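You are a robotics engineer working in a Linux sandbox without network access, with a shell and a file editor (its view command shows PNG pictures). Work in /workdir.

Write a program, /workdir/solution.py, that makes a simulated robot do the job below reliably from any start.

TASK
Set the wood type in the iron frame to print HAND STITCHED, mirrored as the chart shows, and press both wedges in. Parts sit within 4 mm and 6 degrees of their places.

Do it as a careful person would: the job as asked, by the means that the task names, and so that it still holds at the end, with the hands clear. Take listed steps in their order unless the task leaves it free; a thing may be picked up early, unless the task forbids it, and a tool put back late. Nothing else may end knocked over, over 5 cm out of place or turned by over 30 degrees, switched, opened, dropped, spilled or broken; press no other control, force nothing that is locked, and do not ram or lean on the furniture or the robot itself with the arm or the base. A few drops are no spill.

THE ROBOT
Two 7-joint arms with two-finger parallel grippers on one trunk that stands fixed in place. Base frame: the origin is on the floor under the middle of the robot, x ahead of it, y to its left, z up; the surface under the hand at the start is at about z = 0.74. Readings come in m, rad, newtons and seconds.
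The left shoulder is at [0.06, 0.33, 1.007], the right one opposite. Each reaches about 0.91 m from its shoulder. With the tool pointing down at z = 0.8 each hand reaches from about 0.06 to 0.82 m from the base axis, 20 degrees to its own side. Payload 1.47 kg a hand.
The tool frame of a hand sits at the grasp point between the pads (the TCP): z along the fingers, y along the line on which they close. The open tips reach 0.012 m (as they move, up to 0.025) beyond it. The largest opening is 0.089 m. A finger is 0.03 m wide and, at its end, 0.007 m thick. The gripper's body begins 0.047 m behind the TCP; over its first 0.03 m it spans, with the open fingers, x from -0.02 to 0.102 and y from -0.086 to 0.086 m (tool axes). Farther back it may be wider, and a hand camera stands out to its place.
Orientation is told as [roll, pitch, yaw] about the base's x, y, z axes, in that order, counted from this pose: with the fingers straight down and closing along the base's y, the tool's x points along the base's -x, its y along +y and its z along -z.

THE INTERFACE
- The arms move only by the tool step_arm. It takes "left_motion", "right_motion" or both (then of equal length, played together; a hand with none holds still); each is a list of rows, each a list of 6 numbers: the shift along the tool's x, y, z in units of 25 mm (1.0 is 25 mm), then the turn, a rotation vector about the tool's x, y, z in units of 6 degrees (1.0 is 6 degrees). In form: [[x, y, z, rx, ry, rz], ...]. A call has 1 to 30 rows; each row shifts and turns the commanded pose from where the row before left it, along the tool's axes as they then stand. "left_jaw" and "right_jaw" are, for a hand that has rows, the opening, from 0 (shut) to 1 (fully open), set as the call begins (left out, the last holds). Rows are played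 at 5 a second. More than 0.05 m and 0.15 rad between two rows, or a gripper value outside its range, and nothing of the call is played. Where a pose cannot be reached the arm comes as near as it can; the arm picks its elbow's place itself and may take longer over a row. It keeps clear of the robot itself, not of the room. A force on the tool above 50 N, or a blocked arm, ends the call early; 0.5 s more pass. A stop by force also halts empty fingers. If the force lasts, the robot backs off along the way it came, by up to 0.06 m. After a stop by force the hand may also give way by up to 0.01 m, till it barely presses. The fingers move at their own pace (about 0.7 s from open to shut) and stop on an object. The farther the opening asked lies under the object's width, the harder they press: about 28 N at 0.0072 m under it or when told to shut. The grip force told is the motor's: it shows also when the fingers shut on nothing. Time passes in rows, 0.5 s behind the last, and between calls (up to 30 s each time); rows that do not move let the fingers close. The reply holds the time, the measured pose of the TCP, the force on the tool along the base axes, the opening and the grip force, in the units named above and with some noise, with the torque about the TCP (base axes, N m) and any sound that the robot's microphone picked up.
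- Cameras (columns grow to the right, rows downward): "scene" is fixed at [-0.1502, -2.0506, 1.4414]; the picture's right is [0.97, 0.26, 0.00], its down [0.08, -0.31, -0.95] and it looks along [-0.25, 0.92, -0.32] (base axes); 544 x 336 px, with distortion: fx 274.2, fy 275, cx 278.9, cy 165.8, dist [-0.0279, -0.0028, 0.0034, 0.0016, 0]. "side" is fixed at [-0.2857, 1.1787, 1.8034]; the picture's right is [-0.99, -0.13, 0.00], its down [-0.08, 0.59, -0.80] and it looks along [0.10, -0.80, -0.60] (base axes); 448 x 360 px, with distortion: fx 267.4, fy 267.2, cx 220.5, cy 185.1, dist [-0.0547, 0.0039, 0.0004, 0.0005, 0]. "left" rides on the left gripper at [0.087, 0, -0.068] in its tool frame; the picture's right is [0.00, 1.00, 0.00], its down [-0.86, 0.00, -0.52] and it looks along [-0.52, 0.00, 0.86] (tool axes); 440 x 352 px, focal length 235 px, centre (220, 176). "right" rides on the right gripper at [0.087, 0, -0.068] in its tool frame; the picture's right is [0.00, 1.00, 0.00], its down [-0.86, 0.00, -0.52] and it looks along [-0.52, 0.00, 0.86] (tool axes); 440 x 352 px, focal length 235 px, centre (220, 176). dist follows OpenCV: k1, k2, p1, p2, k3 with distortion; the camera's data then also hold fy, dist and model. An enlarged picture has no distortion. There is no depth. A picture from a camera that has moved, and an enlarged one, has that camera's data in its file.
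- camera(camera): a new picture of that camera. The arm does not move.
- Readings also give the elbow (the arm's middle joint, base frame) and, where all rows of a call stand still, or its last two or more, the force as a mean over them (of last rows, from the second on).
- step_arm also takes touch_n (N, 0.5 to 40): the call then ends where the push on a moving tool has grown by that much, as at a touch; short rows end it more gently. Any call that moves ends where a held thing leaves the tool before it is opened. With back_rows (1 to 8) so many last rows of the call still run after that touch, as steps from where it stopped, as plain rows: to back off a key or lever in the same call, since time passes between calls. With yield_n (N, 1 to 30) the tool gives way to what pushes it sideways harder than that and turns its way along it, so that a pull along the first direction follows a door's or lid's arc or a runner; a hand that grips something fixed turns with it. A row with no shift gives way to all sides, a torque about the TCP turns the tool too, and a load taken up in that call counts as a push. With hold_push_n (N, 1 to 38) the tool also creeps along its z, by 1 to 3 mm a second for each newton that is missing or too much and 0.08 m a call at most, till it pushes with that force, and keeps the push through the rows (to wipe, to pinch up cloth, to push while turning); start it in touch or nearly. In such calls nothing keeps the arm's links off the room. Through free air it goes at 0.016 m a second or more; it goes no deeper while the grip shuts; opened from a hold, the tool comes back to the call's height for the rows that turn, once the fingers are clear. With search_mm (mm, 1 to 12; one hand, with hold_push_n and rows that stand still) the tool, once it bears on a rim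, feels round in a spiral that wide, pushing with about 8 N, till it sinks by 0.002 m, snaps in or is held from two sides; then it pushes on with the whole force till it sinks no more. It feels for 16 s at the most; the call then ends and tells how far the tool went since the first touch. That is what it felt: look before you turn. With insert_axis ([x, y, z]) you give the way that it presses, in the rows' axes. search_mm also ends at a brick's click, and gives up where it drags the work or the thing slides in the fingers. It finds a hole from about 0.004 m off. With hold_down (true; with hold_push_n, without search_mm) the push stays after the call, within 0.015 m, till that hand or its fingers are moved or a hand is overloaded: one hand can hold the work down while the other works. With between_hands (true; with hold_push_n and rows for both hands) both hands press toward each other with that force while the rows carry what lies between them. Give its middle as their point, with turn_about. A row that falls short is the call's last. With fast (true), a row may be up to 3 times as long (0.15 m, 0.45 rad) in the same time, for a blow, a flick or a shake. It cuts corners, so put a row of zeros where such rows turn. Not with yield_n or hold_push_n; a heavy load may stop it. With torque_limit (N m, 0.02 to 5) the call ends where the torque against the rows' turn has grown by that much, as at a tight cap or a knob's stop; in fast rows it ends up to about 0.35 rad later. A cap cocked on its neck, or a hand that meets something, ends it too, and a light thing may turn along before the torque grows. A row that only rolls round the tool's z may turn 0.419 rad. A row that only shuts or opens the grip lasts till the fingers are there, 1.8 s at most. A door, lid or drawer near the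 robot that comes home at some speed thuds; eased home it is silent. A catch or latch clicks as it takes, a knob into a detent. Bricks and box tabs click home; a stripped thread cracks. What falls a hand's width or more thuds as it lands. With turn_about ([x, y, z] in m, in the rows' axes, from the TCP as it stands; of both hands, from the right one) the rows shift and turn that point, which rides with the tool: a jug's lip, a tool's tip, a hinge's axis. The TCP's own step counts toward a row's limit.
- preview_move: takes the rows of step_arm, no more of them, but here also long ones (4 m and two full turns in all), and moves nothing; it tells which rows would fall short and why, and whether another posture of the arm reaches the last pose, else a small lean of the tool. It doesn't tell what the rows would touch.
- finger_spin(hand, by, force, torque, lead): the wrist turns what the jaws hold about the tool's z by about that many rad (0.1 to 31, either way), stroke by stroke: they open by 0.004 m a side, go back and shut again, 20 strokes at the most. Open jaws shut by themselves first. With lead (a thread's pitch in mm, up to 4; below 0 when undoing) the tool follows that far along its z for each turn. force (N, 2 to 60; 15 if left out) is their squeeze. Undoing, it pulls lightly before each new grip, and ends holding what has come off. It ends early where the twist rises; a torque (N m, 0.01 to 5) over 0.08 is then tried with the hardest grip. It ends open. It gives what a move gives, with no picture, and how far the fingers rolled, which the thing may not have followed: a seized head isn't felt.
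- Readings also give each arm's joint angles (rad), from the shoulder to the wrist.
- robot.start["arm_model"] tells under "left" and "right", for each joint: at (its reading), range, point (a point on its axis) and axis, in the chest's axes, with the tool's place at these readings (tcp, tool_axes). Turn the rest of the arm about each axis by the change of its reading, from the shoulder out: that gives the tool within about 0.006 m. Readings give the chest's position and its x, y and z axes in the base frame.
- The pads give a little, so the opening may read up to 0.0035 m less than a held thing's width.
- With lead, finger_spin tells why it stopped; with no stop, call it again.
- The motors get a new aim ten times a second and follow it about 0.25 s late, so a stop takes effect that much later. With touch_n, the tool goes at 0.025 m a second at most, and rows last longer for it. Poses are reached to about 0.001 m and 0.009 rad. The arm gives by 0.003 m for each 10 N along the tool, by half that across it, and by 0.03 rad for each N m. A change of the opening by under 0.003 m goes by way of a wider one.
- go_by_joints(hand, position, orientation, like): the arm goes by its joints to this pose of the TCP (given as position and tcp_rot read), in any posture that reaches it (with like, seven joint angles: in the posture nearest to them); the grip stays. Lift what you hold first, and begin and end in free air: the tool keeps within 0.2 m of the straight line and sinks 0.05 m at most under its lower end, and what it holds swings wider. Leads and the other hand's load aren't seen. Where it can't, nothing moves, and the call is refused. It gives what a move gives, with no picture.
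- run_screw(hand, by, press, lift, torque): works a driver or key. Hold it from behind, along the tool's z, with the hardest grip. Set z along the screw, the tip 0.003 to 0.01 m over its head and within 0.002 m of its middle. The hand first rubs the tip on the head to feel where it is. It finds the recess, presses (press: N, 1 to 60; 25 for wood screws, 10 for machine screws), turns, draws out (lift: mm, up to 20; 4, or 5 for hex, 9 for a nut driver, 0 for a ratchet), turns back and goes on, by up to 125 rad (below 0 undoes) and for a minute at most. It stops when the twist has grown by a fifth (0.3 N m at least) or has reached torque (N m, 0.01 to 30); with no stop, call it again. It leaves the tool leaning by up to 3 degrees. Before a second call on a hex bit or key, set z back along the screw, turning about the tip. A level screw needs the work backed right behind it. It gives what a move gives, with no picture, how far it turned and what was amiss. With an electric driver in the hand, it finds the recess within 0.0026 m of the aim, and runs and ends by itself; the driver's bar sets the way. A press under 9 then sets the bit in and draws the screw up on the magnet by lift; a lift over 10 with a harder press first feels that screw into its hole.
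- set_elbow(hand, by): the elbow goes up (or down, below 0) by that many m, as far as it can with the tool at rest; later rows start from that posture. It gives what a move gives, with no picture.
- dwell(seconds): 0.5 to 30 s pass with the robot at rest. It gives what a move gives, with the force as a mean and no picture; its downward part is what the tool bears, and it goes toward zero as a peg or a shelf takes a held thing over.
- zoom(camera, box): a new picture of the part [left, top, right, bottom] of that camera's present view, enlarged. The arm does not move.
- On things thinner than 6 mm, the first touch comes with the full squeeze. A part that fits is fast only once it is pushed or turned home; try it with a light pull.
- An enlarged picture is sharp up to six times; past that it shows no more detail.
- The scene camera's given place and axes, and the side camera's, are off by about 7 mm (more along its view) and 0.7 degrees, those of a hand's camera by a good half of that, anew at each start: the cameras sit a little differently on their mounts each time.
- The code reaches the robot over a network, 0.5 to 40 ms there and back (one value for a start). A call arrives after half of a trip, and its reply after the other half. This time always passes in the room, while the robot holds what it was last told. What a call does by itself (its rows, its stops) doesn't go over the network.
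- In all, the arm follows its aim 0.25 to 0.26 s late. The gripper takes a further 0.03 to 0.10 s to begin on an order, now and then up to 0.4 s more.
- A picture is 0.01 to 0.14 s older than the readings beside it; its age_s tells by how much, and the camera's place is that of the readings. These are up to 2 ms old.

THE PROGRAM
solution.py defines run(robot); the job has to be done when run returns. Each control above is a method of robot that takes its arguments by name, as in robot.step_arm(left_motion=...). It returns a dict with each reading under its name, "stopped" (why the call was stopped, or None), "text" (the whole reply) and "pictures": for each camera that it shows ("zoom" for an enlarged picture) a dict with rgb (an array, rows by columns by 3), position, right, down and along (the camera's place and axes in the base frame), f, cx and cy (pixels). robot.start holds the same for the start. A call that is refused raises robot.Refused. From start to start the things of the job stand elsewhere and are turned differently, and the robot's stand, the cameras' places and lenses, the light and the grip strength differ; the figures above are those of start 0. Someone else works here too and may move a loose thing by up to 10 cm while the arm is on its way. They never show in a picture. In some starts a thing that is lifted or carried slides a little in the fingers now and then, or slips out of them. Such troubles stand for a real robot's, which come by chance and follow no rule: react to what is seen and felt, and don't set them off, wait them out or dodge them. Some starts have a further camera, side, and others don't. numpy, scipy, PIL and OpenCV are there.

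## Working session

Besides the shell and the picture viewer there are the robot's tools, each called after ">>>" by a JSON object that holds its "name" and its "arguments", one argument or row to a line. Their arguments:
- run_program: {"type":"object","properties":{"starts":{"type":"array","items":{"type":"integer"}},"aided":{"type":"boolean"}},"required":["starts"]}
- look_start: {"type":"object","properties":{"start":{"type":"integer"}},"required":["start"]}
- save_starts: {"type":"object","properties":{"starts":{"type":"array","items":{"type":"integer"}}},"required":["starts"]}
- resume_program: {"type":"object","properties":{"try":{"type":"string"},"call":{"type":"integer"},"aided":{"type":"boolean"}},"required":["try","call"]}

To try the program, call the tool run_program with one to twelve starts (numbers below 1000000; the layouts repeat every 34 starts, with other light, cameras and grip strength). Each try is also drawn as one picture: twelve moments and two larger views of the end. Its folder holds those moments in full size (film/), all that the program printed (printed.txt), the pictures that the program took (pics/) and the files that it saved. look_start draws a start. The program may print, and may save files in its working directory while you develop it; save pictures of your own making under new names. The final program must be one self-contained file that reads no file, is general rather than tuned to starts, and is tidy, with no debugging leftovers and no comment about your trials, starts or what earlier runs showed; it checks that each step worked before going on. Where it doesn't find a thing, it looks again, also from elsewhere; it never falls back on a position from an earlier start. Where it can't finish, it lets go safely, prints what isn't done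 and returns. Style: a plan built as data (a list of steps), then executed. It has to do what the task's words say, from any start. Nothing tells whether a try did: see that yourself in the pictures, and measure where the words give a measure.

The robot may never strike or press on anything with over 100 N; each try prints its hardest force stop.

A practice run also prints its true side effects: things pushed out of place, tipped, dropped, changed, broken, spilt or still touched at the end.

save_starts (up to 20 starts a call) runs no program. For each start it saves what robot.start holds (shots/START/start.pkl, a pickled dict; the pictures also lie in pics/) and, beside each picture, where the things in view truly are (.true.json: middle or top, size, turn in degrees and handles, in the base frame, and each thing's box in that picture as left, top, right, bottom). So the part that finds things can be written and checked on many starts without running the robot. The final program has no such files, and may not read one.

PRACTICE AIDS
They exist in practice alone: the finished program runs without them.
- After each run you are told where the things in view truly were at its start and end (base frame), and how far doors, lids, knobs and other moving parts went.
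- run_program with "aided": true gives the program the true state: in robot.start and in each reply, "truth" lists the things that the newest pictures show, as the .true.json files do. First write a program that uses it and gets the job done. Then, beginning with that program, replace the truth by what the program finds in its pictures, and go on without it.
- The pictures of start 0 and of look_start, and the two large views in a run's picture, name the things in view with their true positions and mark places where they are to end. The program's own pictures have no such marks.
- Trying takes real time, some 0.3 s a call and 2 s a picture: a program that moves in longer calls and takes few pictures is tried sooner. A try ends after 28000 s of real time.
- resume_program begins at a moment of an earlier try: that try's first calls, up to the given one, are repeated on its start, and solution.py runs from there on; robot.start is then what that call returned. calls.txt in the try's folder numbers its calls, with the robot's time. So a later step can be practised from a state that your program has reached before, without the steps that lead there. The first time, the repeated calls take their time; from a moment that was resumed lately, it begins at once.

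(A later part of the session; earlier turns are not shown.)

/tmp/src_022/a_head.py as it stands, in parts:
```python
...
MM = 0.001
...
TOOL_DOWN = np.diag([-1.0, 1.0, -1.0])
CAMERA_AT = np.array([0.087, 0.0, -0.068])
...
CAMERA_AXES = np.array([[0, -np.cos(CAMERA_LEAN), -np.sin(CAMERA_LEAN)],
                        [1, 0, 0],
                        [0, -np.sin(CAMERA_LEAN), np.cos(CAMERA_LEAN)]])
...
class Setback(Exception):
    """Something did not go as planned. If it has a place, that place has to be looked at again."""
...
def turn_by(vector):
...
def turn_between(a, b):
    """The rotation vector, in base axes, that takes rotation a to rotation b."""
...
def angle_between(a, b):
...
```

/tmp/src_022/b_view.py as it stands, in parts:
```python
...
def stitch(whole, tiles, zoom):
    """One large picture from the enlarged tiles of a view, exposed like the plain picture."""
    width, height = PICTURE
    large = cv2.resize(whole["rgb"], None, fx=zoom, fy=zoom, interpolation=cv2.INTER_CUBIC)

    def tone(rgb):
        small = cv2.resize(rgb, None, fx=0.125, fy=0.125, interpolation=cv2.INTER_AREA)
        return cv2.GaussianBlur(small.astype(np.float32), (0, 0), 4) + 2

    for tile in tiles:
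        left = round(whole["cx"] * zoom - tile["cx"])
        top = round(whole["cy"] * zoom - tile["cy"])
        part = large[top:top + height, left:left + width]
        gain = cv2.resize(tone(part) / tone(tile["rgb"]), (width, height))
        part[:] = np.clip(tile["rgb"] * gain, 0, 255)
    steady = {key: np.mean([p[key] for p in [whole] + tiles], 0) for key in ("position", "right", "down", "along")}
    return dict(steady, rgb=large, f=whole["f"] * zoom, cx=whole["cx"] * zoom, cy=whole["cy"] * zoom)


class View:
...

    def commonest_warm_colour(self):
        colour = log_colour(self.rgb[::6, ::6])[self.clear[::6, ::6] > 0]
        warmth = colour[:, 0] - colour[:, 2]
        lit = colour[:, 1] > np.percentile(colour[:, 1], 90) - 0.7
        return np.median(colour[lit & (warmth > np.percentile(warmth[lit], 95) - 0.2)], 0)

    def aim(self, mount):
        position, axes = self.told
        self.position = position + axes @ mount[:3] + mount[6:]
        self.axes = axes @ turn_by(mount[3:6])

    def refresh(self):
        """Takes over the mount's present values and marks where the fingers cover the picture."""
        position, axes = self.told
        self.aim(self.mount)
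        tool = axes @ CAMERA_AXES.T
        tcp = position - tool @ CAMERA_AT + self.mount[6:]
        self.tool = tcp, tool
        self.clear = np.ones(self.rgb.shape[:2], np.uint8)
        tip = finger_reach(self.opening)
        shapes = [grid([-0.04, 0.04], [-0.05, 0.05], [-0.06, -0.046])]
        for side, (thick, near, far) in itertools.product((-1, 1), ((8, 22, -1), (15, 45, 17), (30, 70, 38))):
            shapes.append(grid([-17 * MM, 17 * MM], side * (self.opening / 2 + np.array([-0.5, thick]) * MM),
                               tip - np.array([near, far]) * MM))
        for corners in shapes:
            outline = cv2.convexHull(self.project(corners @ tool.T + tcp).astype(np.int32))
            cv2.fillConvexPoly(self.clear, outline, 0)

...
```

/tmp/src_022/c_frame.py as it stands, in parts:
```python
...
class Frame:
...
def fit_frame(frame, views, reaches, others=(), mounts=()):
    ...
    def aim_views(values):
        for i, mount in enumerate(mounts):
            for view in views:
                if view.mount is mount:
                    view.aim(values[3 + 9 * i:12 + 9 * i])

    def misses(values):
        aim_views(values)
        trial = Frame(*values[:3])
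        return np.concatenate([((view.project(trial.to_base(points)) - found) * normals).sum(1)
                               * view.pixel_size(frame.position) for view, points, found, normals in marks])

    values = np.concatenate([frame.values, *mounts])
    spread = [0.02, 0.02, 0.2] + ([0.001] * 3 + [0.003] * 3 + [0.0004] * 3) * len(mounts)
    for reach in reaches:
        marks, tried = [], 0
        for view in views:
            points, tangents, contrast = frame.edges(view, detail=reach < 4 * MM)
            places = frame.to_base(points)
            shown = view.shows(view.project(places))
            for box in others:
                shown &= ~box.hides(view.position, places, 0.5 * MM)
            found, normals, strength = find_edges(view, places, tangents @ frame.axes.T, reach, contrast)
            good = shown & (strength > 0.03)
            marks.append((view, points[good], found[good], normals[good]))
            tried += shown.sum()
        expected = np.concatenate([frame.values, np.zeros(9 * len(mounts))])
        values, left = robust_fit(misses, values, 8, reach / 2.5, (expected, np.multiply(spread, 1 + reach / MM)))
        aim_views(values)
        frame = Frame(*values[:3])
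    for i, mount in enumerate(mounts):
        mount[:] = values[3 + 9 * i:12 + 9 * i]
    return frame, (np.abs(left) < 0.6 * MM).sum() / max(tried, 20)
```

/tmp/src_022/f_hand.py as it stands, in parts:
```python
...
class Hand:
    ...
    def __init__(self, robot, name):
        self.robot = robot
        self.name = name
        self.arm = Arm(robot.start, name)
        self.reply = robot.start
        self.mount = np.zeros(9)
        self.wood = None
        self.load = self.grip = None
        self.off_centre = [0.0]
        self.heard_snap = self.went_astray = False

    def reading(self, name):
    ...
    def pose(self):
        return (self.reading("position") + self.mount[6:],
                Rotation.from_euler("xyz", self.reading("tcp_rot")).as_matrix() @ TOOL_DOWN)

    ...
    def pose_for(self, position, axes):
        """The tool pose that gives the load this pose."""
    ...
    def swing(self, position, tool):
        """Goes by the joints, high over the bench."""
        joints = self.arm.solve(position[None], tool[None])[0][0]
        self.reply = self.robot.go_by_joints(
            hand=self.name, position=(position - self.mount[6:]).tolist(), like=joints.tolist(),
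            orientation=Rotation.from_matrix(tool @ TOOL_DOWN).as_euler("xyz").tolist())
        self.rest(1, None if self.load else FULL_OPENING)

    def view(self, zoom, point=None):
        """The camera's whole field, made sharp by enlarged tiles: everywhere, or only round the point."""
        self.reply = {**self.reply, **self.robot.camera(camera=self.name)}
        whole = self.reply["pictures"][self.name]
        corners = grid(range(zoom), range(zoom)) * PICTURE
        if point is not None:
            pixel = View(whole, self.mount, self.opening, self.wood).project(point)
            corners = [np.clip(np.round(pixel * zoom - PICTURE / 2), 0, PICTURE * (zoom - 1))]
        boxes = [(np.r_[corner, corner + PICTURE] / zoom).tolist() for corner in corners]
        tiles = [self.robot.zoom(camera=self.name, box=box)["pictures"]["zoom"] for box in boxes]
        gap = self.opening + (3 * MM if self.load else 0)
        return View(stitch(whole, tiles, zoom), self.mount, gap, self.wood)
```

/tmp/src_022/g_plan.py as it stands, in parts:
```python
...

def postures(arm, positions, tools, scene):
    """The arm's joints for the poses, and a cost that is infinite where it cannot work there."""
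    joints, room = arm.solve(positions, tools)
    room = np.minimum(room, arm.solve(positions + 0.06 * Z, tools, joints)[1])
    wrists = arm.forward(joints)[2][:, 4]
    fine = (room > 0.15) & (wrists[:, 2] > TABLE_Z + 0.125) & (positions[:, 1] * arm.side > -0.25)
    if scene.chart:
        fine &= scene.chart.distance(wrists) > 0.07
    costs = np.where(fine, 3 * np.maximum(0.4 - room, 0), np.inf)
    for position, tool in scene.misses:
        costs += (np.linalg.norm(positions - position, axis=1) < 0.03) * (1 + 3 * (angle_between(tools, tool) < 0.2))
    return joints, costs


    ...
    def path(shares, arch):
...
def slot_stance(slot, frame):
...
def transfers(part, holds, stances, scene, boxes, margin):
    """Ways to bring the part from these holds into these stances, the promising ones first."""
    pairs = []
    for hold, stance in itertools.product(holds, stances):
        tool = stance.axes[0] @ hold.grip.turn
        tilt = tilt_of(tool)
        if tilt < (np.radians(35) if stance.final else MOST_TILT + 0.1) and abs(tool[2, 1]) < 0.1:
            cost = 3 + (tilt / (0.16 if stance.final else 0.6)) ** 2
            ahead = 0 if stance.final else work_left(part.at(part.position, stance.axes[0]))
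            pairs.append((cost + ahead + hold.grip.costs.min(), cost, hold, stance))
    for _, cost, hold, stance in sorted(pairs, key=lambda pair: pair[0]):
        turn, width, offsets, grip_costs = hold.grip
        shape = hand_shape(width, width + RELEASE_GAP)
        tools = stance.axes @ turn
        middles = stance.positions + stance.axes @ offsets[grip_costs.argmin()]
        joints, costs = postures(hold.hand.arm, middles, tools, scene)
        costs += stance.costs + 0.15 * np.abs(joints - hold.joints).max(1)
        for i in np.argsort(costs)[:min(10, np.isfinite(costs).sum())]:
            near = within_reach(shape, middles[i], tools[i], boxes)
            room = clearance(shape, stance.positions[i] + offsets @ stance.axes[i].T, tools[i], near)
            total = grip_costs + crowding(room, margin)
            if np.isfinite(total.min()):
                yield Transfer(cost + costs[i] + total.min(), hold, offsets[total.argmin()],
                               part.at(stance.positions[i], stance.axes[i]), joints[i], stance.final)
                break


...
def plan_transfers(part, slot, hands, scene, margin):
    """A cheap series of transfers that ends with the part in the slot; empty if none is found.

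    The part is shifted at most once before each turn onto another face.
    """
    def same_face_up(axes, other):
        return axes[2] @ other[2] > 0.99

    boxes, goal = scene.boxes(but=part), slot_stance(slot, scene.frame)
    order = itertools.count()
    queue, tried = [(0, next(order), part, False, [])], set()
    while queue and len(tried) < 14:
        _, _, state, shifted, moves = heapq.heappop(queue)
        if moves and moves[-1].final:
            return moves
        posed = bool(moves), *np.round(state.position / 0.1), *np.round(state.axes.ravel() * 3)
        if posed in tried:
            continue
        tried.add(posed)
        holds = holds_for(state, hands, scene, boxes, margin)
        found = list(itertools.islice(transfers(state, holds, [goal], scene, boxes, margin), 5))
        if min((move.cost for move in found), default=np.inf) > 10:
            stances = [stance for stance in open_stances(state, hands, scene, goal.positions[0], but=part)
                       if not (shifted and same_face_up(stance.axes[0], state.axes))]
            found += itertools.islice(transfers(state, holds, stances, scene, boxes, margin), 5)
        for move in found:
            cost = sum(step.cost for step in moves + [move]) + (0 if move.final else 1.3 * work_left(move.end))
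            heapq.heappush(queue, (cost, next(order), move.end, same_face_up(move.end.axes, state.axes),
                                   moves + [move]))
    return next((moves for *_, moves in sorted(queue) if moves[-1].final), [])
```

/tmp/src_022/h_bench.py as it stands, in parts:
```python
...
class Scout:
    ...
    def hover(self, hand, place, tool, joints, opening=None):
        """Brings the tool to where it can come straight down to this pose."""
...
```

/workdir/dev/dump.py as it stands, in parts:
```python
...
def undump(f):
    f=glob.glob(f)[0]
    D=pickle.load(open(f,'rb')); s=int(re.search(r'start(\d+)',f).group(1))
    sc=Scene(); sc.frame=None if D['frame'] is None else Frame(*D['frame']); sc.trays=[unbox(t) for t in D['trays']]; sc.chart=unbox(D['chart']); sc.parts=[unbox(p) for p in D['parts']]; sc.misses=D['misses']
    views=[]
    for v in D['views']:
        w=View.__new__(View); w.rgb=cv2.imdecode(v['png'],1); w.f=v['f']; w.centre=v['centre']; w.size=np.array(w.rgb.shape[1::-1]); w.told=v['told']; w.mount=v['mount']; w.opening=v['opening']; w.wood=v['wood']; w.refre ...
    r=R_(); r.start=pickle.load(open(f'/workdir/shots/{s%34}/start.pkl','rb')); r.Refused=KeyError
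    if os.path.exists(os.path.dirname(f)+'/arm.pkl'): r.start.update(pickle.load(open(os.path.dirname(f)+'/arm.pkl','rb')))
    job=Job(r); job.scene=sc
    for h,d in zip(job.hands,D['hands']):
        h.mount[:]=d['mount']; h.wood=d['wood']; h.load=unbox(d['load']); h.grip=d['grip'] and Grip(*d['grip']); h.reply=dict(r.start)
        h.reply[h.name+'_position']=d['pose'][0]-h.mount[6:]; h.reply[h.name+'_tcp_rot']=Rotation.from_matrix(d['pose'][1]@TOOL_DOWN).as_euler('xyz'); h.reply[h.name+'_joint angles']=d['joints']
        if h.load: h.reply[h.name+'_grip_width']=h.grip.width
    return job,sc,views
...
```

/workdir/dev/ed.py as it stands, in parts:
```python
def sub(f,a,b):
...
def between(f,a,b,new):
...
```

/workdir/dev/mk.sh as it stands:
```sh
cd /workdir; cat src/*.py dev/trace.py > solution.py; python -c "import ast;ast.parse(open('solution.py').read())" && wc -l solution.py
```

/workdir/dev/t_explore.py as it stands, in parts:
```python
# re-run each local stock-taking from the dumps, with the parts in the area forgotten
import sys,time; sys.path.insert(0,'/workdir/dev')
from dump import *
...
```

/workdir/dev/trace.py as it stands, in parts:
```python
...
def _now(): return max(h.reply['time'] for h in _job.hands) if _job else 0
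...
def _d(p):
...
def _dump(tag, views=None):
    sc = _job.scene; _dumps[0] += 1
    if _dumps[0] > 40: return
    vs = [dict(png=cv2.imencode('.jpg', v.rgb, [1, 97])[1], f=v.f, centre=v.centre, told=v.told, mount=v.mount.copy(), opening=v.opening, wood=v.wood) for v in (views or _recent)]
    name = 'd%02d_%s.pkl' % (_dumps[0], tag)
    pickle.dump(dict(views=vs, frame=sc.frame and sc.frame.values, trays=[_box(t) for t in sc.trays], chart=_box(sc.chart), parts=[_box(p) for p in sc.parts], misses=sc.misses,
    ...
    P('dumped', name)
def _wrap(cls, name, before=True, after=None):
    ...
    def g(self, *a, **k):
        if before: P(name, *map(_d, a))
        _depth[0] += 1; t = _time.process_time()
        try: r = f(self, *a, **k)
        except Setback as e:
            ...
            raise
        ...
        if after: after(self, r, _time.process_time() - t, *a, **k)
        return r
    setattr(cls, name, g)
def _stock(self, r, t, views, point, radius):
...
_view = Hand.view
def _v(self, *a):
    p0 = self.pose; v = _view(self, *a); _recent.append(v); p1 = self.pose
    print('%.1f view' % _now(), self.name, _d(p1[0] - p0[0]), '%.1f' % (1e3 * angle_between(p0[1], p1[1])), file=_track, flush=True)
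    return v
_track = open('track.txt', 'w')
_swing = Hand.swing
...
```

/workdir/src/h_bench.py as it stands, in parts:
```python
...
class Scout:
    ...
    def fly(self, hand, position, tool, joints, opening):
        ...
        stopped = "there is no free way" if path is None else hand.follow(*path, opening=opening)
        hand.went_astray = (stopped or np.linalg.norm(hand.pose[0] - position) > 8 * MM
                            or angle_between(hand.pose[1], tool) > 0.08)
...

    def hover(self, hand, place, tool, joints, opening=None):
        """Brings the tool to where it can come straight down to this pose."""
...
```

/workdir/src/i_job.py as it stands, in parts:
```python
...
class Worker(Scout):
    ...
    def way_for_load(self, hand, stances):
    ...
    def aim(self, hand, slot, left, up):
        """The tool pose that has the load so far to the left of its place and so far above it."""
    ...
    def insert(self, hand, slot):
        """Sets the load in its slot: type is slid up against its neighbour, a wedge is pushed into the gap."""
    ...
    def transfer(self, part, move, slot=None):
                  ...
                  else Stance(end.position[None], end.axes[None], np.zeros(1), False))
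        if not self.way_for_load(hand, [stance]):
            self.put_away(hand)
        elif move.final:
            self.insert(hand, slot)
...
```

```bash
cd /workdir; cat > /tmp/e3.py <<'E'
import sys; sys.path.insert(0,'/workdir/dev')
from ed import *
between('src/b_view.py','''    steady = {key''','''    def commonest_warm_colour''','''    return dict(rgb=large, f=whole["f"] * zoom, cx=whole["cx"] * zoom, cy=whole["cy"] * zoom)


class View:
    """A hand camera's picture, placed by the tool's pose, which is told more truly than the camera's own.

    mount holds the shift and the turn by which that camera is off, and is shared by all its views.
    wood is the bench top's log colour; left out, it is taken from the picture.
    """

    def __init__(self, picture, pose, mount, opening, wood=None):
        self.rgb = picture["rgb"]
        self.f = picture["f"]
        self.centre = np.array([picture["cx"], picture["cy"]]) - 0.5
        self.size = np.array(self.rgb.shape[1::-1])
        self.pose, self.mount, self.opening = pose, mount, opening
        self.refresh()
        self.wood = self.commonest_warm_colour() if wood is None else wood

''')
between('src/b_view.py','''    def aim(self, mount):''','''        self.clear = np.ones''','''    def aim(self, mount):
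        tcp, tool = self.pose
        self.position = tcp + tool @ (CAMERA_AT + CAMERA_AXES @ mount[:3])
        self.axes = tool @ CAMERA_AXES @ turn_by(mount[3:])

    def refresh(self):
        """Takes over the mount's present values and marks where the fingers cover the picture."""
        self.aim(self.mount)
        tcp, tool = self.pose
''')
sub('src/c_frame.py','''        for i, mount in enumerate(mounts):
            for view in views:
                if view.mount is mount:
                    view.aim(values[3 + 9 * i:12 + 9 * i])
''','''        for mount, trial in zip(mounts, values[3:].reshape(-1, 6)):
            for view in views:
                if view.mount is mount:
                    view.aim(trial)
''')
sub('src/c_frame.py','([0.001] * 3 + [0.003] * 3 + [0.0004] * 3) * len(mounts)','([0.001] * 3 + [0.003] * 3) * len(mounts)')
sub('src/c_frame.py','np.zeros(9 * len(mounts))','np.zeros(6 * len(mounts))')
sub('src/c_frame.py','''    for i, mount in enumerate(mounts):
        mount[:] = values[3 + 9 * i:12 + 9 * i]
''','''    for mount, fitted in zip(mounts, values[3:].reshape(-1, 6)):
        mount[:] = fitted
''')
sub('src/f_hand.py','self.mount = np.zeros(9)','self.mount = np.zeros(6)')
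sub('src/f_hand.py','''        return (self.reading("position") + self.mount[6:],
                Rotation.from_euler("xyz", self.reading("tcp_rot")).as_matrix() @ TOOL_DOWN)''','''        return self.reading("position"), Rotation.from_euler("xyz", self.reading("tcp_rot")).as_matrix() @ TOOL_DOWN''')
sub('src/f_hand.py','position=(position - self.mount[6:]).tolist()','position=position.tolist()')
sub('src/f_hand.py','''        self.reply = {**self.reply, **self.robot.camera(camera=self.name)}
        whole = self.reply["pictures"][self.name]
''','''        whole = self.robot.camera(camera=self.name)["pictures"][self.name]
''')
sub('src/f_hand.py','View(whole, self.mount,','View(whole, self.pose, self.mount,')
sub('src/f_hand.py','View(stitch(whole, tiles, zoom), self.mount,','View(stitch(whole, tiles, zoom), self.pose, self.mount,')
# hysteresis
sub('src/g_plan.py','''def postures(arm, positions, tools, scene):''','''def postures(arm, positions, tools, scene, least_room=0.15):''')
sub('src/g_plan.py','fine = (room > 0.15) &','fine = (room > least_room) &')
sub('src/g_plan.py','''    """Ways to bring the part from these holds into these stances, the promising ones first."""''','''    """Ways to bring the part from these holds into these stances, the promising ones first.

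    A margin below 0 also lets the joints come nearer to their limits.
    """''')
sub('src/g_plan.py','joints, costs = postures(hold.hand.arm, middles, tools, scene)','joints, costs = postures(hold.hand.arm, middles, tools, scene, 0.15 if margin > 0 else 0.0)')
sub('src/g_plan.py','''    boxes, goal = scene.boxes(but=part), slot_stance(slot, scene.frame)
''','''    def ways(state, holds, stances):
        return list(itertools.islice(transfers(state, holds, stances, scene, boxes, max(margin, 0.3 * MM)), 5))

    boxes, goal = scene.boxes(but=part), slot_stance(slot, scene.frame)
''')
sub('src/g_plan.py','found = list(itertools.islice(transfers(state, holds, [goal], scene, boxes, margin), 5))','found = ways(state, holds, [goal])')
sub('src/g_plan.py','found += itertools.islice(transfers(state, holds, stances, scene, boxes, margin), 5)','found += ways(state, holds, stances)')
sub('src/i_job.py','''        if not self.way_for_load(hand, [stance]):
''','''        if not self.way_for_load(hand, [stance]):
            self.scene.misses.append(hand.pose_for(end.position, end.axes))
''')
between('src/h_bench.py','''        hand.went_astray = (stopped''','''    def hover(''','''        hand.went_astray = (stopped or np.linalg.norm(hand.pose[0] - position) > 12 * MM
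                            or angle_between(hand.pose[1], tool) > 0.08)
        if hand.went_astray:
            self.scene.misses.append((position, tool))
            raise Setback(f"the {hand.name} hand did not get through: {stopped or 'it fell short'}")

''')
# dev
sub('dev/trace.py',"told=v.told, mount=v.mount.copy(), opening=v.opening, wood=v.wood) for v","pose=v.pose, mount=v.mount.copy(), opening=v.opening, wood=v.wood) for v")
sub('dev/trace.py',"told=v.told, mount=v.mount.copy(), opening=v.opening, wood=v.wood)\n","pose=v.pose, mount=v.mount.copy(), opening=v.opening, wood=v.wood)\n")
between('dev/trace.py',"    p0 = self.pose; v = _view","    return v",'''    v = _view(self, *a); _recent.append(v); p = _truth_pic[0]; tool = np.array([p['right'], p['down'], p['along']]).T @ CAMERA_AXES.T
    print('%.1f view' % _now(), self.name, _d(np.array(p['position']) - tool @ CAMERA_AT - self.pose[0]), _d(turn_between(self.pose[1], tool)), file=_track, flush=True)
''')
sub('dev/trace.py',"_track = open(","_truth_pic = [None]\n_track = open(")
sub('dev/trace.py',"                return r\n            except s.Refused","                if n == 'zoom': _truth_pic[0] = r['pictures']['zoom']\n                return r\n            except s.Refused")
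sub('dev/dump.py',"w.told=v['told']; w.mount=v['mount'];","w.pose=v['pose'] if 'pose' in v else (lambda p,a:(p-a@CAMERA_AXES.T@CAMERA_AT+v['mount'][6:],a@CAMERA_AXES.T))(*v['told']); w.mount=v['mount'][:6];")
sub('dev/dump.py',"h.mount[:]=d['mount'];","h.mount[:]=d['mount'][:6];")
sub('dev/dump.py',"d['pose'][0]-h.mount[6:]","d['pose'][0]")
E
python /tmp/e3.py; grep -n "\.tool\b" src/*.py | cut -c1-150; sh dev/mk.sh; awk 'length>120{print FILENAME": "FNR}' src/*.py; python dev/t_explore.py 'runs/022_start2[34]*' | cut -c1-200; cat dev/t_plan.py | head -30
```

```text
src/f_hand.py:20:        self.tool = Rotation.from_matrix(np.array(model["tool_axes"]).T).as_matrix()
src/f_hand.py:32:        return turn @ self.tcp + shift, turn @ self.tool, np.stack(points, 1), np.stack(axes, 1)
2420 solution.py
022_start234 d04 0.125 2 1s GONE [] NEW [] UNSURE []
022_start236 d02 0.035 1 0s GONE [] NEW [] UNSURE []
022_start236 d03 0.035 1 1s GONE [] NEW [] UNSURE []
022_start240 d02 0.035 1 1s GONE [] NEW [] UNSURE []
022_start240 d05 0.125 3 3s GONE [] NEW [] UNSURE []
022_start246 d04 0.125 3 1s GONE [] NEW [] UNSURE []
import sys,time; sys.path.insert(0,'dev')
from data import *
L=lib(); globals().update(L)
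def scene_of(s):
    fv,tr,ch,ps=pickle.load(open(f'data/{s}.scene','rb'))
    sc=Scene(); sc.frame=Frame(*fv); sc.trays=[Box(*t) for t in tr]; sc.chart=ch and Box(*ch)
    for b,n,lead in ps:
        p=Wedge(*b[:2]) if n=='wedge' else Block(*b)
        p.name=n; p.lead=lead; sc.parts.append(p)
    return sc
class R: pass
def desc(p,sc):
    up=np.abs(p.axes[2]).argmax()
    return '%s up=%s%s tilt %.0f at %s'%(p.name,'+-'[int(p.axes[2,up]<0)],'xyz'[up],np.degrees(np.arccos(min(1,abs(p.axes[2,up])))),np.round(p.position*1e3))
def mv(m):
    t=m.end.axes@m.hold.grip.turn
    return '%s c%.1f w%.0f tiltB%.0f'%(m.hold.hand.name[0],m.cost,m.hold.grip.width*1e3,np.degrees(tilt_of(t)))
if __name__=='__main__':
  for s in [int(a) for a in sys.argv[1:]] or STARTS:
    sc=scene_of(s); r=R(); r.start=pickle.load(open(f'shots/{s}/start.pkl','rb'))
    hands=[Hand(r,n) for n in('left','right')]
    t0=time.time(); n=0
    print('== start',s,'frame',sc.frame.values,'strays',[desc(p,sc) for p in sc.strays()])
    def aside(p):
        holds=holds_for(p,hands,sc,sc.boxes(but=p),1.2*MM) or holds_for(p,hands,sc,sc.boxes(but=p),-1.5*MM)
        m=best_transfer(p,holds,open_stances(p,hands,sc,sc.frame.position,but=p),sc,1.2*MM)
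        print('   aside',desc(p,sc),len(holds),m and mv(m))
        if m: p.position,p.axes=m.end.position,m.end.axes
    for p in sorted(sc.strays(),key=lambda p:-p.position[2]): aside(p); n+=1
    slots=[x for row in SLOTS for x in SLOTS[row][:-1]]+[SLOTS[row][-1] for row in SLOTS]
```

```bash
cd /workdir; cp -r src /tmp/src_026; rm -rf runs/02[345]_*/pics
```

```text
(no output)
```

>>> {"name": "run_program", "arguments": {
  "starts": [235,242,243,244,248,250,251]
}}

```text
start 235: the program ran to its end; ended at 741 s after 712 calls; force stops 0; side effects: none; picture: runs/027_start235/film.png
truly, at the start (base frame, m): iron type frame middle [0.589, 0.002, 0.748], turned -92.0 degrees; letter h block middle [0.477, 0.453, 0.752], turned 67.0 degrees; letter a block middle [0.491, 0.319, 0.768], turned -56.0 degrees; letter n block middle [0.439, -0.041, 0.752], turned 91.0 degrees; letter d block middle [0.449, 0.115, 0.752], turned -124.0 degrees; sprig block middle [0.512, -0.357, 0.768], turned 166.0 degrees; letter s block middle [0.728, -0.232, 0.752], turned -53.0 degrees; letter t block middle [0.587, -0.052, 0.769], turned -71.0 degrees; letter i block middle [0.476, -0.04, 0.752], turned -4.0 degrees; letter t block middle [0.47, -0.23, 0.768], turned 128.0 degrees; letter c block middle [0.646, 0.118, 0.752], turned 88.0 degrees; letter h block middle [0.614, 0.027, 0.769], turned -29.0 degrees; letter e block middle [0.435, 0.015, 0.752], turned 38.0 degrees; letter d block middle [0.407, 0.139, 0.752], turned -106.0 degrees; brass wedge middle [0.611, -0.233, 0.773], turned -131.0 degrees; brass wedge middle [0.675, -0.073, 0.757], turned 93.0 degrees
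truly, at the end (base frame, m): iron type frame middle [0.589, 0.002, 0.748], turned -92.0 degrees; letter h block middle [0.565, 0.017, 0.759], turned -92.0 degrees; letter a block middle [0.611, -0.045, 0.759], turned -92.0 degrees; letter n block middle [0.612, -0.026, 0.759], turned -92.0 degrees; letter d block middle [0.566, 0.053, 0.759], turned -92.0 degrees; sprig block middle [0.614, 0.032, 0.759], turned -92.0 degrees; letter s block middle [0.562, -0.066, 0.759], turned -92.0 degrees; letter t block middle [0.562, -0.049, 0.759], turned -92.0 degrees; letter i block middle [0.563, -0.035, 0.759], turned -92.0 degrees; letter t block middle [0.563, -0.02, 0.759], turned -92.0 degrees; letter c block middle [0.564, -0.002, 0.759], turned -92.0 degrees; letter h block middle [0.61, -0.066, 0.759], turned -92.0 degrees; letter e block middle [0.565, 0.036, 0.759], turned -92.0 degrees; letter d block middle [0.613, -0.006, 0.759], turned -92.0 degrees; brass wedge middle [0.567, 0.073, 0.764], turned 88.0 degrees; brass wedge middle [0.615, 0.071, 0.764], turned 88.0 degrees
While trying to set C (place 5 from the right in the front row): the fingers stopped 0 mm apart, which does not fit C
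The type is set and both wedges are pressed in.

start 242: the program ran to its end; ended at 777 s after 784 calls; force stops 0; side effects: none; picture: runs/027_start242/film.png
truly, at the start (base frame, m): iron type frame middle [0.574, 0.007, 0.748], turned -98.0 degrees; letter h block middle [0.616, 0.348, 0.768], turned -56.0 degrees; letter a block middle [0.721, 0.244, 0.752], turned 103.0 degrees; letter n block middle [0.673, -0.027, 0.752], turned -145.0 degrees; letter d block middle [0.384, 0.059, 0.752], turned 123.0 degrees; sprig block middle [0.438, 0.03, 0.752], turned -58.0 degrees; letter s block middle [0.376, -0.11, 0.752], turned -54.0 degrees; letter t block middle [0.61, -0.083, 0.769], turned 61.0 degrees; letter i block middle [0.483, 0.024, 0.752], turned -2.0 degrees; letter t block middle [0.55, 0.021, 0.763], turned -34.0 degrees; letter c block middle [0.407, 0.259, 0.768], turned 168.0 degrees; letter h block middle [0.501, -0.115, 0.75], turned -89.0 degrees; letter e block middle [0.393, 0.114, 0.752], turned 54.0 degrees; letter d block middle [0.688, 0.064, 0.752], turned -2.0 degrees; brass wedge middle [0.561, -0.462, 0.757], turned -160.0 degrees; brass wedge middle [0.609, -0.159, 0.757], turned -90.0 degrees
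truly, at the end (base frame, m): iron type frame middle [0.574, 0.007, 0.748], turned -98.0 degrees; letter h block middle [0.588, -0.063, 0.759], turned -98.0 degrees; letter a block middle [0.591, -0.043, 0.759], turned -98.0 degrees; letter n block middle [0.593, -0.023, 0.759], turned -98.0 degrees; letter d block middle [0.558, 0.06, 0.759], turned -98.0 degrees; sprig block middle [0.602, 0.034, 0.759], turned -98.0 degrees; letter s block middle [0.54, -0.058, 0.759], turned -98.0 degrees; letter t block middle [0.543, -0.041, 0.759], turned -98.0 degrees; letter i block middle [0.545, -0.027, 0.759], turned -98.0 degrees; letter t block middle [0.546, -0.013, 0.759], turned -98.0 degrees; letter c block middle [0.549, 0.005, 0.759], turned -98.0 degrees; letter h block middle [0.552, 0.025, 0.759], turned -98.0 degrees; letter e block middle [0.555, 0.043, 0.759], turned -98.0 degrees; letter d block middle [0.597, -0.004, 0.759], turned -98.0 degrees; brass wedge middle [0.56, 0.08, 0.764], turned -98.0 degrees; brass wedge middle [0.608, 0.073, 0.764], turned -98.0 degrees
While trying to set T (place 4 from the right in the front row): the fingers stopped 0 mm apart, which does not fit T
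The type is set and both wedges are pressed in.

start 243: the program ran to its end; ended at 744 s after 710 calls; force stops 0; side effects: none; picture: runs/027_start243/film.png
truly, at the start (base frame, m): iron type frame middle [0.52, 0.088, 0.748], turned -93.0 degrees; letter h block middle [0.656, 0.208, 0.752], turned 172.0 degrees; letter a block middle [0.515, 0.396, 0.768], turned -5.0 degrees; letter n block middle [0.662, -0.021, 0.752], turned -34.0 degrees; letter d block middle [0.685, 0.369, 0.768], turned 163.0 degrees; sprig block middle [0.404, 0.022, 0.752], turned 172.0 degrees; letter s block middle [0.435, 0.141, 0.748], turned -177.0 degrees; letter t block middle [0.593, -0.054, 0.752], turned 156.0 degrees; letter i block middle [0.426, 0.177, 0.752], turned 34.0 degrees; letter t block middle [0.552, -0.036, 0.752], turned 75.0 degrees; letter c block middle [0.441, 0.259, 0.768], turned -7.0 degrees; letter h block middle [0.534, 0.312, 0.768], turned 90.0 degrees; letter e block middle [0.633, 0.11, 0.752], turned -86.0 degrees; letter d block middle [0.527, 0.123, 0.769], turned 100.0 degrees; brass wedge middle [0.418, -0.345, 0.757], turned 14.0 degrees; brass wedge middle [0.514, -0.369, 0.757], turned -96.0 degrees
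truly, at the end (base frame, m): iron type frame middle [0.52, 0.088, 0.748], turned -93.0 degrees; letter h block middle [0.54, 0.019, 0.759], turned -93.0 degrees; letter a block middle [0.542, 0.039, 0.759], turned -93.0 degrees; letter n block middle [0.542, 0.059, 0.759], turned -93.0 degrees; letter d block middle [0.499, 0.139, 0.759], turned -93.0 degrees; sprig block middle [0.546, 0.117, 0.759], turned -93.0 degrees; letter s block middle [0.492, 0.019, 0.759], turned -93.0 degrees; letter t block middle [0.495, 0.066, 0.759], turned -93.0 degrees; letter i block middle [0.494, 0.051, 0.759], turned -93.0 degrees; letter t block middle [0.493, 0.037, 0.759], turned -93.0 degrees; letter c block middle [0.495, 0.083, 0.759], turned -93.0 degrees; letter h block middle [0.496, 0.103, 0.759], turned -93.0 degrees; letter e block middle [0.498, 0.122, 0.759], turned -93.0 degrees; letter d block middle [0.544, 0.079, 0.759], turned -93.0 degrees; brass wedge middle [0.5, 0.159, 0.764], turned -93.0 degrees; brass wedge middle [0.548, 0.156, 0.764], turned -93.0 degrees
The type is set and both wedges are pressed in.

start 244: the program ran to its end; ended at 866 s after 857 calls; force stops 0; side effects: none; picture: runs/027_start244/film.png
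truly, at the start (base frame, m): iron type frame middle [0.546, 0.064, 0.748], turned -87.0 degrees; letter h block middle [0.43, 0.285, 0.768], turned -172.0 degrees; letter a block middle [0.384, 0.165, 0.752], turned 42.0 degrees; letter n block middle [0.636, -0.02, 0.752], turned 26.0 degrees; letter d block middle [0.683, 0.402, 0.768], turned -118.0 degrees; sprig block middle [0.708, -0.226, 0.752], turned 89.0 degrees; letter s block middle [0.436, -0.405, 0.752], turned -81.0 degrees; letter t block middle [0.505, -0.284, 0.768], turned -109.0 degrees; letter i block middle [0.392, 0.077, 0.752], turned 18.0 degrees; letter t block middle [0.389, -0.003, 0.752], turned 62.0 degrees; letter c block middle [0.379, 0.338, 0.752], turned 91.0 degrees; letter h block middle [0.503, 0.111, 0.769], turned 39.0 degrees; letter e block middle [0.626, 0.111, 0.752], turned 88.0 degrees; letter d block middle [0.463, 0.064, 0.749], turned -17.0 degrees; brass wedge middle [0.579, -0.113, 0.757], turned 90.0 degrees; brass wedge middle [0.505, -0.034, 0.774], turned 174.0 degrees
truly, at the end (base frame, m): iron type frame middle [0.546, 0.064, 0.748], turned -87.0 degrees; letter h block middle [0.521, 0.077, 0.759], turned -87.0 degrees; letter a block middle [0.571, 0.018, 0.759], turned -87.0 degrees; letter n block middle [0.571, 0.038, 0.759], turned -87.0 degrees; letter d block middle [0.57, 0.058, 0.759], turned -87.0 degrees; sprig block middle [0.568, 0.096, 0.759], turned -87.0 degrees; letter s block middle [0.525, -0.007, 0.759], turned -87.0 degrees; letter t block middle [0.524, 0.01, 0.759], turned -87.0 degrees; letter i block middle [0.524, 0.025, 0.759], turned -87.0 degrees; letter t block middle [0.523, 0.039, 0.759], turned -87.0 degrees;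 letter c block middle [0.522, 0.057, 0.759], turned -87.0 degrees; letter h block middle [0.573, -0.002, 0.759], turned -87.0 degrees; letter e block middle [0.52, 0.095, 0.759], turned -87.0 degrees; letter d block middle [0.519, 0.113, 0.759], turned -87.0 degrees; brass wedge middle [0.518, 0.132, 0.764], turned 93.0 degrees; brass wedge middle [0.566, 0.135, 0.764], turned 92.0 degrees
While trying to set D (place 4 from the right in the back row): the fingers stopped 0 mm apart, which does not fit D
While trying to set sprig (place 5 from the right in the back row): sprig slipped out of the fingers
The type is set and both wedges are pressed in.

start 248: the program ran to its end; ended at 833 s after 794 calls; force stops 0; side effects: none; picture: runs/027_start248/film.png
truly, at the start (base frame, m): iron type frame middle [0.643, 0.062, 0.748], turned -89.0 degrees; letter h block middle [0.473, 0.291, 0.752], turned -174.0 degrees; letter a block middle [0.46, 0.447, 0.75], turned -28.0 degrees; letter n block middle [0.805, -0.147, 0.768], turned -169.0 degrees; letter d block middle [0.617, 0.275, 0.768], turned -18.0 degrees; sprig block middle [0.741, -0.006, 0.752], turned 123.0 degrees; letter s block middle [0.473, -0.065, 0.752], turned -76.0 degrees; letter t block middle [0.554, -0.04, 0.752], turned -29.0 degrees; letter i block middle [0.62, 0.156, 0.769], turned 106.0 degrees; letter t block middle [0.667, 0.035, 0.764], turned -65.0 degrees; letter c block middle [0.553, 0.11, 0.752], turned 31.0 degrees; letter h block middle [0.483, 0.353, 0.752], turned 129.0 degrees; letter e block middle [0.764, 0.304, 0.768], turned -54.0 degrees; letter d block middle [0.621, 0.043, 0.761], turned -1.0 degrees; brass wedge middle [0.518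, 0.002, 0.757], turned 178.0 degrees; brass wedge middle [0.481, -0.027, 0.757], turned 17.0 degrees
truly, at the end (base frame, m): iron type frame middle [0.643, 0.062, 0.748], turned -89.0 degrees; letter h block middle [0.668, -0.005, 0.759], turned -89.0 degrees; letter a block middle [0.667, 0.016, 0.759], turned -89.0 degrees; letter n block middle [0.667, 0.036, 0.759], turned -89.0 degrees; letter d block middle [0.617, 0.112, 0.759], turned -89.0 degrees; sprig block middle [0.666, 0.094, 0.759], turned -90.0 degrees; letter s block middle [0.619, -0.008, 0.759], turned -89.0 degrees; letter t block middle [0.619, 0.039, 0.759], turned -89.0 degrees; letter i block middle [0.619, 0.024, 0.759], turned -89.0 degrees; letter t block middle [0.619, 0.009, 0.759], turned -89.0 degrees; letter c block middle [0.618, 0.056, 0.759], turned -89.0 degrees; letter h block middle [0.619, 0.076, 0.759], turned -89.0 degrees; letter e block middle [0.618, 0.095, 0.759], turned -89.0 degrees; letter d block middle [0.666, 0.055, 0.759], turned -90.0 degrees; brass wedge middle [0.618, 0.131, 0.764], turned -89.0 degrees; brass wedge middle [0.666, 0.132, 0.764], turned 91.0 degrees
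While trying to set A (place 2 from the right in the back row): the left hand finds no way aside
The type is set and both wedges are pressed in.

start 250: the program ran to its end; ended at 743 s after 724 calls; force stops 0; side effects: none; picture: runs/027_start250/film.png
truly, at the start (base frame, m): iron type frame middle [0.587, -0.013, 0.748], turned -83.0 degrees; letter h block middle [0.701, 0.31, 0.768], turned -173.0 degrees; letter a block middle [0.478, 0.324, 0.768], turned -129.0 degrees; letter n block middle [0.604, 0.049, 0.763], turned -88.0 degrees; letter d block middle [0.708, 0.194, 0.768], turned -170.0 degrees; sprig block middle [0.743, -0.063, 0.752], turned -148.0 degrees; letter s block middle [0.618, -0.327, 0.768], turned -100.0 degrees; letter t block middle [0.512, -0.33, 0.768], turned 82.0 degrees; letter i block middle [0.651, 0.118, 0.752], turned -109.0 degrees; letter t block middle [0.5, -0.215, 0.768], turned 71.0 degrees; letter c block middle [0.559, 0.278, 0.768], turned 171.0 degrees; letter h block middle [0.541, -0.145, 0.752], turned 57.0 degrees; letter e block middle [0.561, 0.004, 0.759], turned -167.0 degrees; letter d block middle [0.543, 0.409, 0.752], turned 83.0 degrees; brass wedge middle [0.741, -0.25, 0.773], turned 58.0 degrees; brass wedge middle [0.595, -0.449, 0.748], turned 134.0 degrees
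truly, at the end (base frame, m): iron type frame middle [0.587, -0.013, 0.748], turned -83.0 degrees; letter h block middle [0.619, -0.078, 0.759], turned -83.0 degrees; letter a block middle [0.616, -0.057, 0.759], turned -83.0 degrees; letter n block middle [0.614, -0.037, 0.759], turned -83.0 degrees; letter d block middle [0.612, -0.018, 0.759], turned -83.0 degrees; sprig block middle [0.608, 0.02, 0.759], turned -83.0 degrees; letter s block middle [0.571, -0.085, 0.759], turned -83.0 degrees; letter t block middle [0.566, -0.039, 0.759], turned -83.0 degrees; letter c block middle [0.564, -0.022, 0.759], turned -83.0 degrees; letter h block middle [0.562, -0.002, 0.759], turned -84.0 degrees; letter e block middle [0.56, 0.016, 0.759], turned -84.0 degrees; letter d block middle [0.558, 0.034, 0.759], turned -84.0 degrees; brass wedge middle [0.603, 0.059, 0.764], turned 97.0 degrees; brass wedge middle [0.555, 0.053, 0.764], turned -83.0 degrees; wedge parts board middle [0.617, -0.301, 0.75], turned -88.0 degrees; letter k block middle [0.52, 0.185, 0.768], turned -90.0 degrees
The type is set and both wedges are pressed in.

start 251: the program ran to its end; ended at 701 s after 704 calls; force stops 0; side effects: none; picture: runs/027_start251/film.png
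truly, at the start (base frame, m): iron type frame middle [0.605, 0.08, 0.748], turned -90.0 degrees; letter h block middle [0.603, 0.314, 0.768], turned 122.0 degrees; letter a block middle [0.741, 0.507, 0.752], turned -45.0 degrees; letter n block middle [0.617, 0.007, 0.769], turned 128.0 degrees; letter d block middle [0.729, 0.361, 0.768], turned -96.0 degrees; sprig block middle [0.623, -0.133, 0.768], turned -48.0 degrees; letter s block middle [0.659, 0.159, 0.769], turned 33.0 degrees; letter t block middle [0.705, 0.012, 0.752], turned 103.0 degrees; letter i block middle [0.481, 0.041, 0.752], turned 121.0 degrees; letter t block middle [0.521, 0.058, 0.752], turned 124.0 degrees; letter c block middle [0.687, 0.438, 0.768], turned 132.0 degrees; letter h block middle [0.677, 0.078, 0.752], turned -130.0 degrees; letter e block middle [0.717, 0.169, 0.752], turned -117.0 degrees; letter d block middle [0.563, 0.008, 0.769], turned 73.0 degrees; brass wedge middle [0.605, -0.061, 0.757], turned 108.0 degrees; brass wedge middle [0.54, -0.203, 0.773], turned 177.0 degrees
truly, at the end (base frame, m): iron type frame middle [0.605, 0.08, 0.748], turned -90.0 degrees; letter h block middle [0.63, 0.013, 0.759], turned -90.0 degrees; letter a block middle [0.63, 0.033, 0.759], turned -90.0 degrees; letter n block middle [0.629, 0.053, 0.759], turned -90.0 degrees; letter d block middle [0.629, 0.072, 0.759], turned -90.0 degrees; sprig block middle [0.63, 0.111, 0.759], turned -90.0 degrees; letter s block middle [0.582, 0.01, 0.759], turned -90.0 degrees; letter t block middle [0.581, 0.057, 0.759], turned -90.0 degrees; letter i block middle [0.581, 0.042, 0.759], turned -90.0 degrees; letter t block middle [0.581, 0.028, 0.759], turned -90.0 degrees; letter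 c block middle [0.581, 0.074, 0.759], turned -90.0 degrees; letter h block middle [0.581, 0.094, 0.759], turned -90.0 degrees; letter e block middle [0.582, 0.113, 0.759], turned -90.0 degrees; letter d block middle [0.582, 0.13, 0.759], turned -90.0 degrees; brass wedge middle [0.629, 0.15, 0.764], turned 90.0 degrees; brass wedge middle [0.581, 0.15, 0.764], turned -90.0 degrees
The type is set and both wedges are pressed in.
```

```bash
cd /workdir; python dev/end.py 'runs/027_*'; python dev/near.py 'runs/027_*' 2>&1 | cut -c1-220; grep -n -B14 -A12 "no way aside" runs/027_start248/log.txt | cut -c1-260; cat > /tmp/t6.py <<'E'
import glob,re,numpy as np,sys
np.set_printoptions(precision=2,suppress=True,linewidth=170)
for pat in sys.argv[1:]:
    ys=[];fr=[];mv=[];sh=[];stops=0;n=0
    for f in glob.glob(pat+'/log.txt'):
        for l in open(f):
            m=re.search(r'held sh \[(.*?)\]',l)
            if m: ys.append(np.array(m.group(1).split(),float))
            m=re.search(r' frame \[(.*?)\] share ([0-9.]+)',l)
            if m and '#251 ' not in l: fr.append(np.array(m.group(1).split(),float)); sh.append(float(m.group(2)))
            m=re.search(r'confirm True.*moved \[(.*?)\]',l)
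            if m: mv.append(np.array(m.group(1).split(),float))
            if "'touch_n': 7" in l: n+=1; stops+=float(re.search(r'\} \[(.*?)\]',l).group(1).split()[2])>8 and 'stopped' in l
    q=lambda a:np.percentile(np.abs(a),[50,90,98],axis=0).T.ravel()
    print(pat,'held',q(ys),'frame',q(fr),'moved',q(mv)[:6],'share %.3f'%np.mean(sh),'rim',stops,n)
E
python /tmp/t6.py 'runs/02[012]_*' 'runs/027_*'; for d in runs/027_*; do python - "$d" <<'E'
import sys,re,numpy as np
np.set_printoptions(precision=2,suppress=True,linewidth=170)
for h in ('left','right'):
    a=np.array([np.array((m.group(1)+' '+m.group(2)).split(),float) for l in open(sys.argv[1]+'/track.txt') for m in [re.search(r'view %s \[(.*?)\] \[(.*?)\]'%h,l)] if m]); d=np.abs(a-np.median(a,0))
    print(sys.argv[1][-3:],h,np.median(a,0),'max dev',d.max(0))
E
done
```

```text
027_start235 maxF 10 heldNone 0 minheld 0.79 minshare 0.79 confF 0 minconf 0.79 pickF 0 search 0 putaway 0 survey 1 seek 0 explore 2 transfers 18 pop 0 snap 2 ref 0 m-1.5 0
027_start242 maxF 11 heldNone 0 minheld 0.84 minshare 0.79 confF 0 minconf 0.70 pickF 0 search 0 putaway 0 survey 1 seek 0 explore 3 transfers 19 pop 0 snap 2 ref 0 m-1.5 0
027_start243 maxF 4 heldNone 0 minheld 0.78 minshare 0.72 confF 0 minconf 0.75 pickF 0 search 0 putaway 0 survey 1 seek 0 explore 2 transfers 18 pop 0 snap 2 ref 0 m-1.5 0
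027_start244 maxF 3 heldNone 0 minheld 0.78 minshare 0.76 confF 0 minconf 0.67 pickF 0 search 0 putaway 0 survey 1 seek 0 explore 4 transfers 21 pop 0 snap 2 ref 0 m-1.5 0
027_start248 maxF 12 heldNone 0 minheld 0.69 minshare 0.69 confF 0 minconf 0.62 pickF 0 search 0 putaway 1 survey 1 seek 0 explore 3 transfers 20 pop 0 snap 2 ref 3 m-1.5 0
027_start250 maxF 9 heldNone 0 minheld 0.80 minshare 0.79 confF 0 minconf 0.69 pickF 0 search 0 putaway 0 survey 1 seek 0 explore 1 transfers 20 pop 0 snap 2 ref 0 m-1.5 0
027_start251 maxF 10 heldNone 0 minheld 0.68 minshare 0.75 confF 0 minconf 0.65 pickF 0 search 1 putaway 0 survey 1 seek 0 explore 1 transfers 18 pop 0 snap 2 ref 0 m-1.5 0
74- 270.8 #351          move 2 {'touch_n': 5} [65.4 23.8 13.4] F [-0.2 -0.8  0.4] 
75- 273.1 #352          move 9 {'touch_n': 7} [62.2 24.7  2.6] F [ 0.1 -1.3 -0.4] 
76- 275.0 #353        move 7 {'touch_n': 6} [67.1 24.8  2.1] F [-1.5  3.6  1.1] 
77- 275.0 #353      release left <H +z t0 [667.1  -6.2 758.5] yaw-89 cr1.10 ld999>
78- 278.0 #357        frame [-0.66  0.42 -0.09] share 0.86
79- 278.0 #357        confirm True <H +z t0 [668.1  -5.8 758.5] yaw-89 cr1.10 ld25> moved [ 0.2 -0.2  0. ] 0.2 deg local [67.9 24.7  1.5] 
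80- 278.0 #357  STEP set A (place 2 from the right in the back row)
81- 278.0 #357  plan <A -x t0 [459.7 447.2 750.9] yaw-112 cr1.03 ld108> m1.2 {left c9.5 w24 tiltB45 stage [570. 370. 768.]} {left c4.6 w24 tiltB0 FINAL [667.  15. 758.]} cpu 1.1
82- 278.0 #357  transfer <A -x t0 [459.7 447.2 750.9] yaw-112 cr1.03 ld108> {left c9.5 w24 tiltB45 stage [570. 370. 768.]} A (place 2 from the right in the back row)
83- 284.6 #360      confirm True <A -x t0 [458.9 447.6 750.9] yaw-112 cr0.87 ld25> moved [-0.8  0.3  0. ] 0.2 deg local  
84- 289.9 #363    picked True opening 23.9 F [-0.3 -0.7  0.2]
85- 293.3 #366        REFUSED go_by_joints it found no way there; nothing moved
86- 294.4 #368        REFUSED go_by_joints it found no way there; nothing moved
87- 295.6 #370        REFUSED go_by_joints it found no way there; nothing moved
88: 296.5 #371        SETBACK the left hand finds no way aside
89- 296.5 #371        dumped d04_setback.pkl
90- 296.5 #371  put_away left
91- 296.5 #373    held sh [-0.2  0.1  0.1] turn -0 cr 0.69 
92- 301.6 #376    held sh [-0.3 -0.1  0.3] turn -1 cr 0.79 
93- 301.6 #376    lower left {left c6.2 w24 tiltB45 stage [570. 370. 768.]}
94- 306.6 #378        move 9 {'touch_n': 3.5} [-310.8  -68.3   12.2] F [-0.6 -1.2 -0.1] stopped in row 9 (left hand): the force on the tool changed by as much as w
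95- 306.6 #378      release left <A +z t0 [570.  370.  767.5] yaw-90 cr0.69 ld1000>
96- 309.6 #382        confirm True <A +z t0 [572.4 370.6 767.5] yaw-91 cr1.00 ld77> moved [ 0.4 -1.4  0. ] 0.6 deg local  
97- 309.6 #382  plan <A +z t0 [572.4 370.6 767.5] yaw-91 cr1.00 ld77> m1.2 {left c4.6 w24 tiltB0 FINAL [667.  15. 758.]} cpu 0.2
98- 309.6 #382  transfer <A +z t0 [572.4 370.6 767.5] yaw-91 cr1.00 ld77> {left c4.6 w24 tiltB0 FINAL [667.  15. 758.]} A (place 2 from the right in the back row)
99- 318.3 #388      confirm True <A +z t0 [572.5 372.9 767.5] yaw-90 cr1.26 ld107> moved [ 0.2  2.3 -0. ] 0.3 deg local  
100- 323.9 #391    picked True opening 24.0 F [-0.4 -1.2  0.7]
runs/02[012]_* held [0.3 0.8 1.3 0.3 1.1 1.8 0.2 0.7 2.8] frame [0.19 0.48 0.74 0.15 0.42 0.69 0.05 0.15 0.26] moved [0.2 0.8 1.5 0.3 1.  1.7] share 0.925 rim 48 356
runs/027_* held [0.2 0.6 0.9 0.1 0.3 0.4 0.1 0.4 1. ] frame [0.19 0.51 0.69 0.16 0.38 0.52 0.07 0.15 0.22] moved [0.2 0.6 1.1 0.3 0.9 1.4] share 0.928 rim 3 107
235 left [ 1.3 -0.6  0.  -1.6 -1.8  0.1] max dev [0.6 0.7 0.8 2.1 2.5 2. ]
235 right [-0.2  0.2  0.  -1.9 -1.8 -0.1] max dev [0.6 0.7 0.7 2.7 2.3 1.6]
242 left [-0.9  0.  -0.2  0.  -1.3 -0.1] max dev [0.7 0.8 1.  2.1 2.5 1.7]
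242 right [ 0.2 -0.4  0.  -0.5 -1.4 -0.2] max dev [0.5 0.7 0.4 2.8 2.  1.6]
243 left [ 0.9 -1.1 -0.8 -0.1  0.7  0.4] max dev [1.4 1.3 0.9 2.1 2.  1.5]
243 right [-0.1   0.6   0.1  -0.45  0.75  0.6 ] max dev [0.7  0.9  0.3  2.05 2.35 2.1 ]
244 left [ 0.85 -0.1  -0.2   1.4   0.2  -0.55] max dev [0.95 0.8  0.7  2.3  1.8  1.95]
244 right [-0.3   0.35 -0.1   1.7  -0.2  -0.3 ] max dev [0.6  0.75 0.7  2.4  2.1  1.5 ]
248 left [-1.    0.2  -0.1   0.7  -0.35  1.  ] max dev [0.6  0.9  0.5  2.5  1.95 1.6 ]
248 right [-0.1 -0.3  0.   0.3 -0.4  1.1] max dev [0.7 0.7 0.5 2.4 2.6 1.3]
250 left [ 0.05  1.1  -0.1  -0.5   0.45  0.45] max dev [0.45 0.7  0.4  2.4  1.85 1.65]
250 right [-0.6 -0.3  0.1 -0.4  0.2  0.1] max dev [0.9 0.8 0.4 2.6 2.2 1.3]
251 left [-0.1  1.3 -0.1  0.2 -0.4 -0.8] max dev [0.8 0.7 0.4 2.4 1.3 1.8]
251 right [-0.4  -0.3   0.    0.1  -0.65 -0.85] max dev [0.7  0.7  0.4  2.3  2.35 1.25]
```

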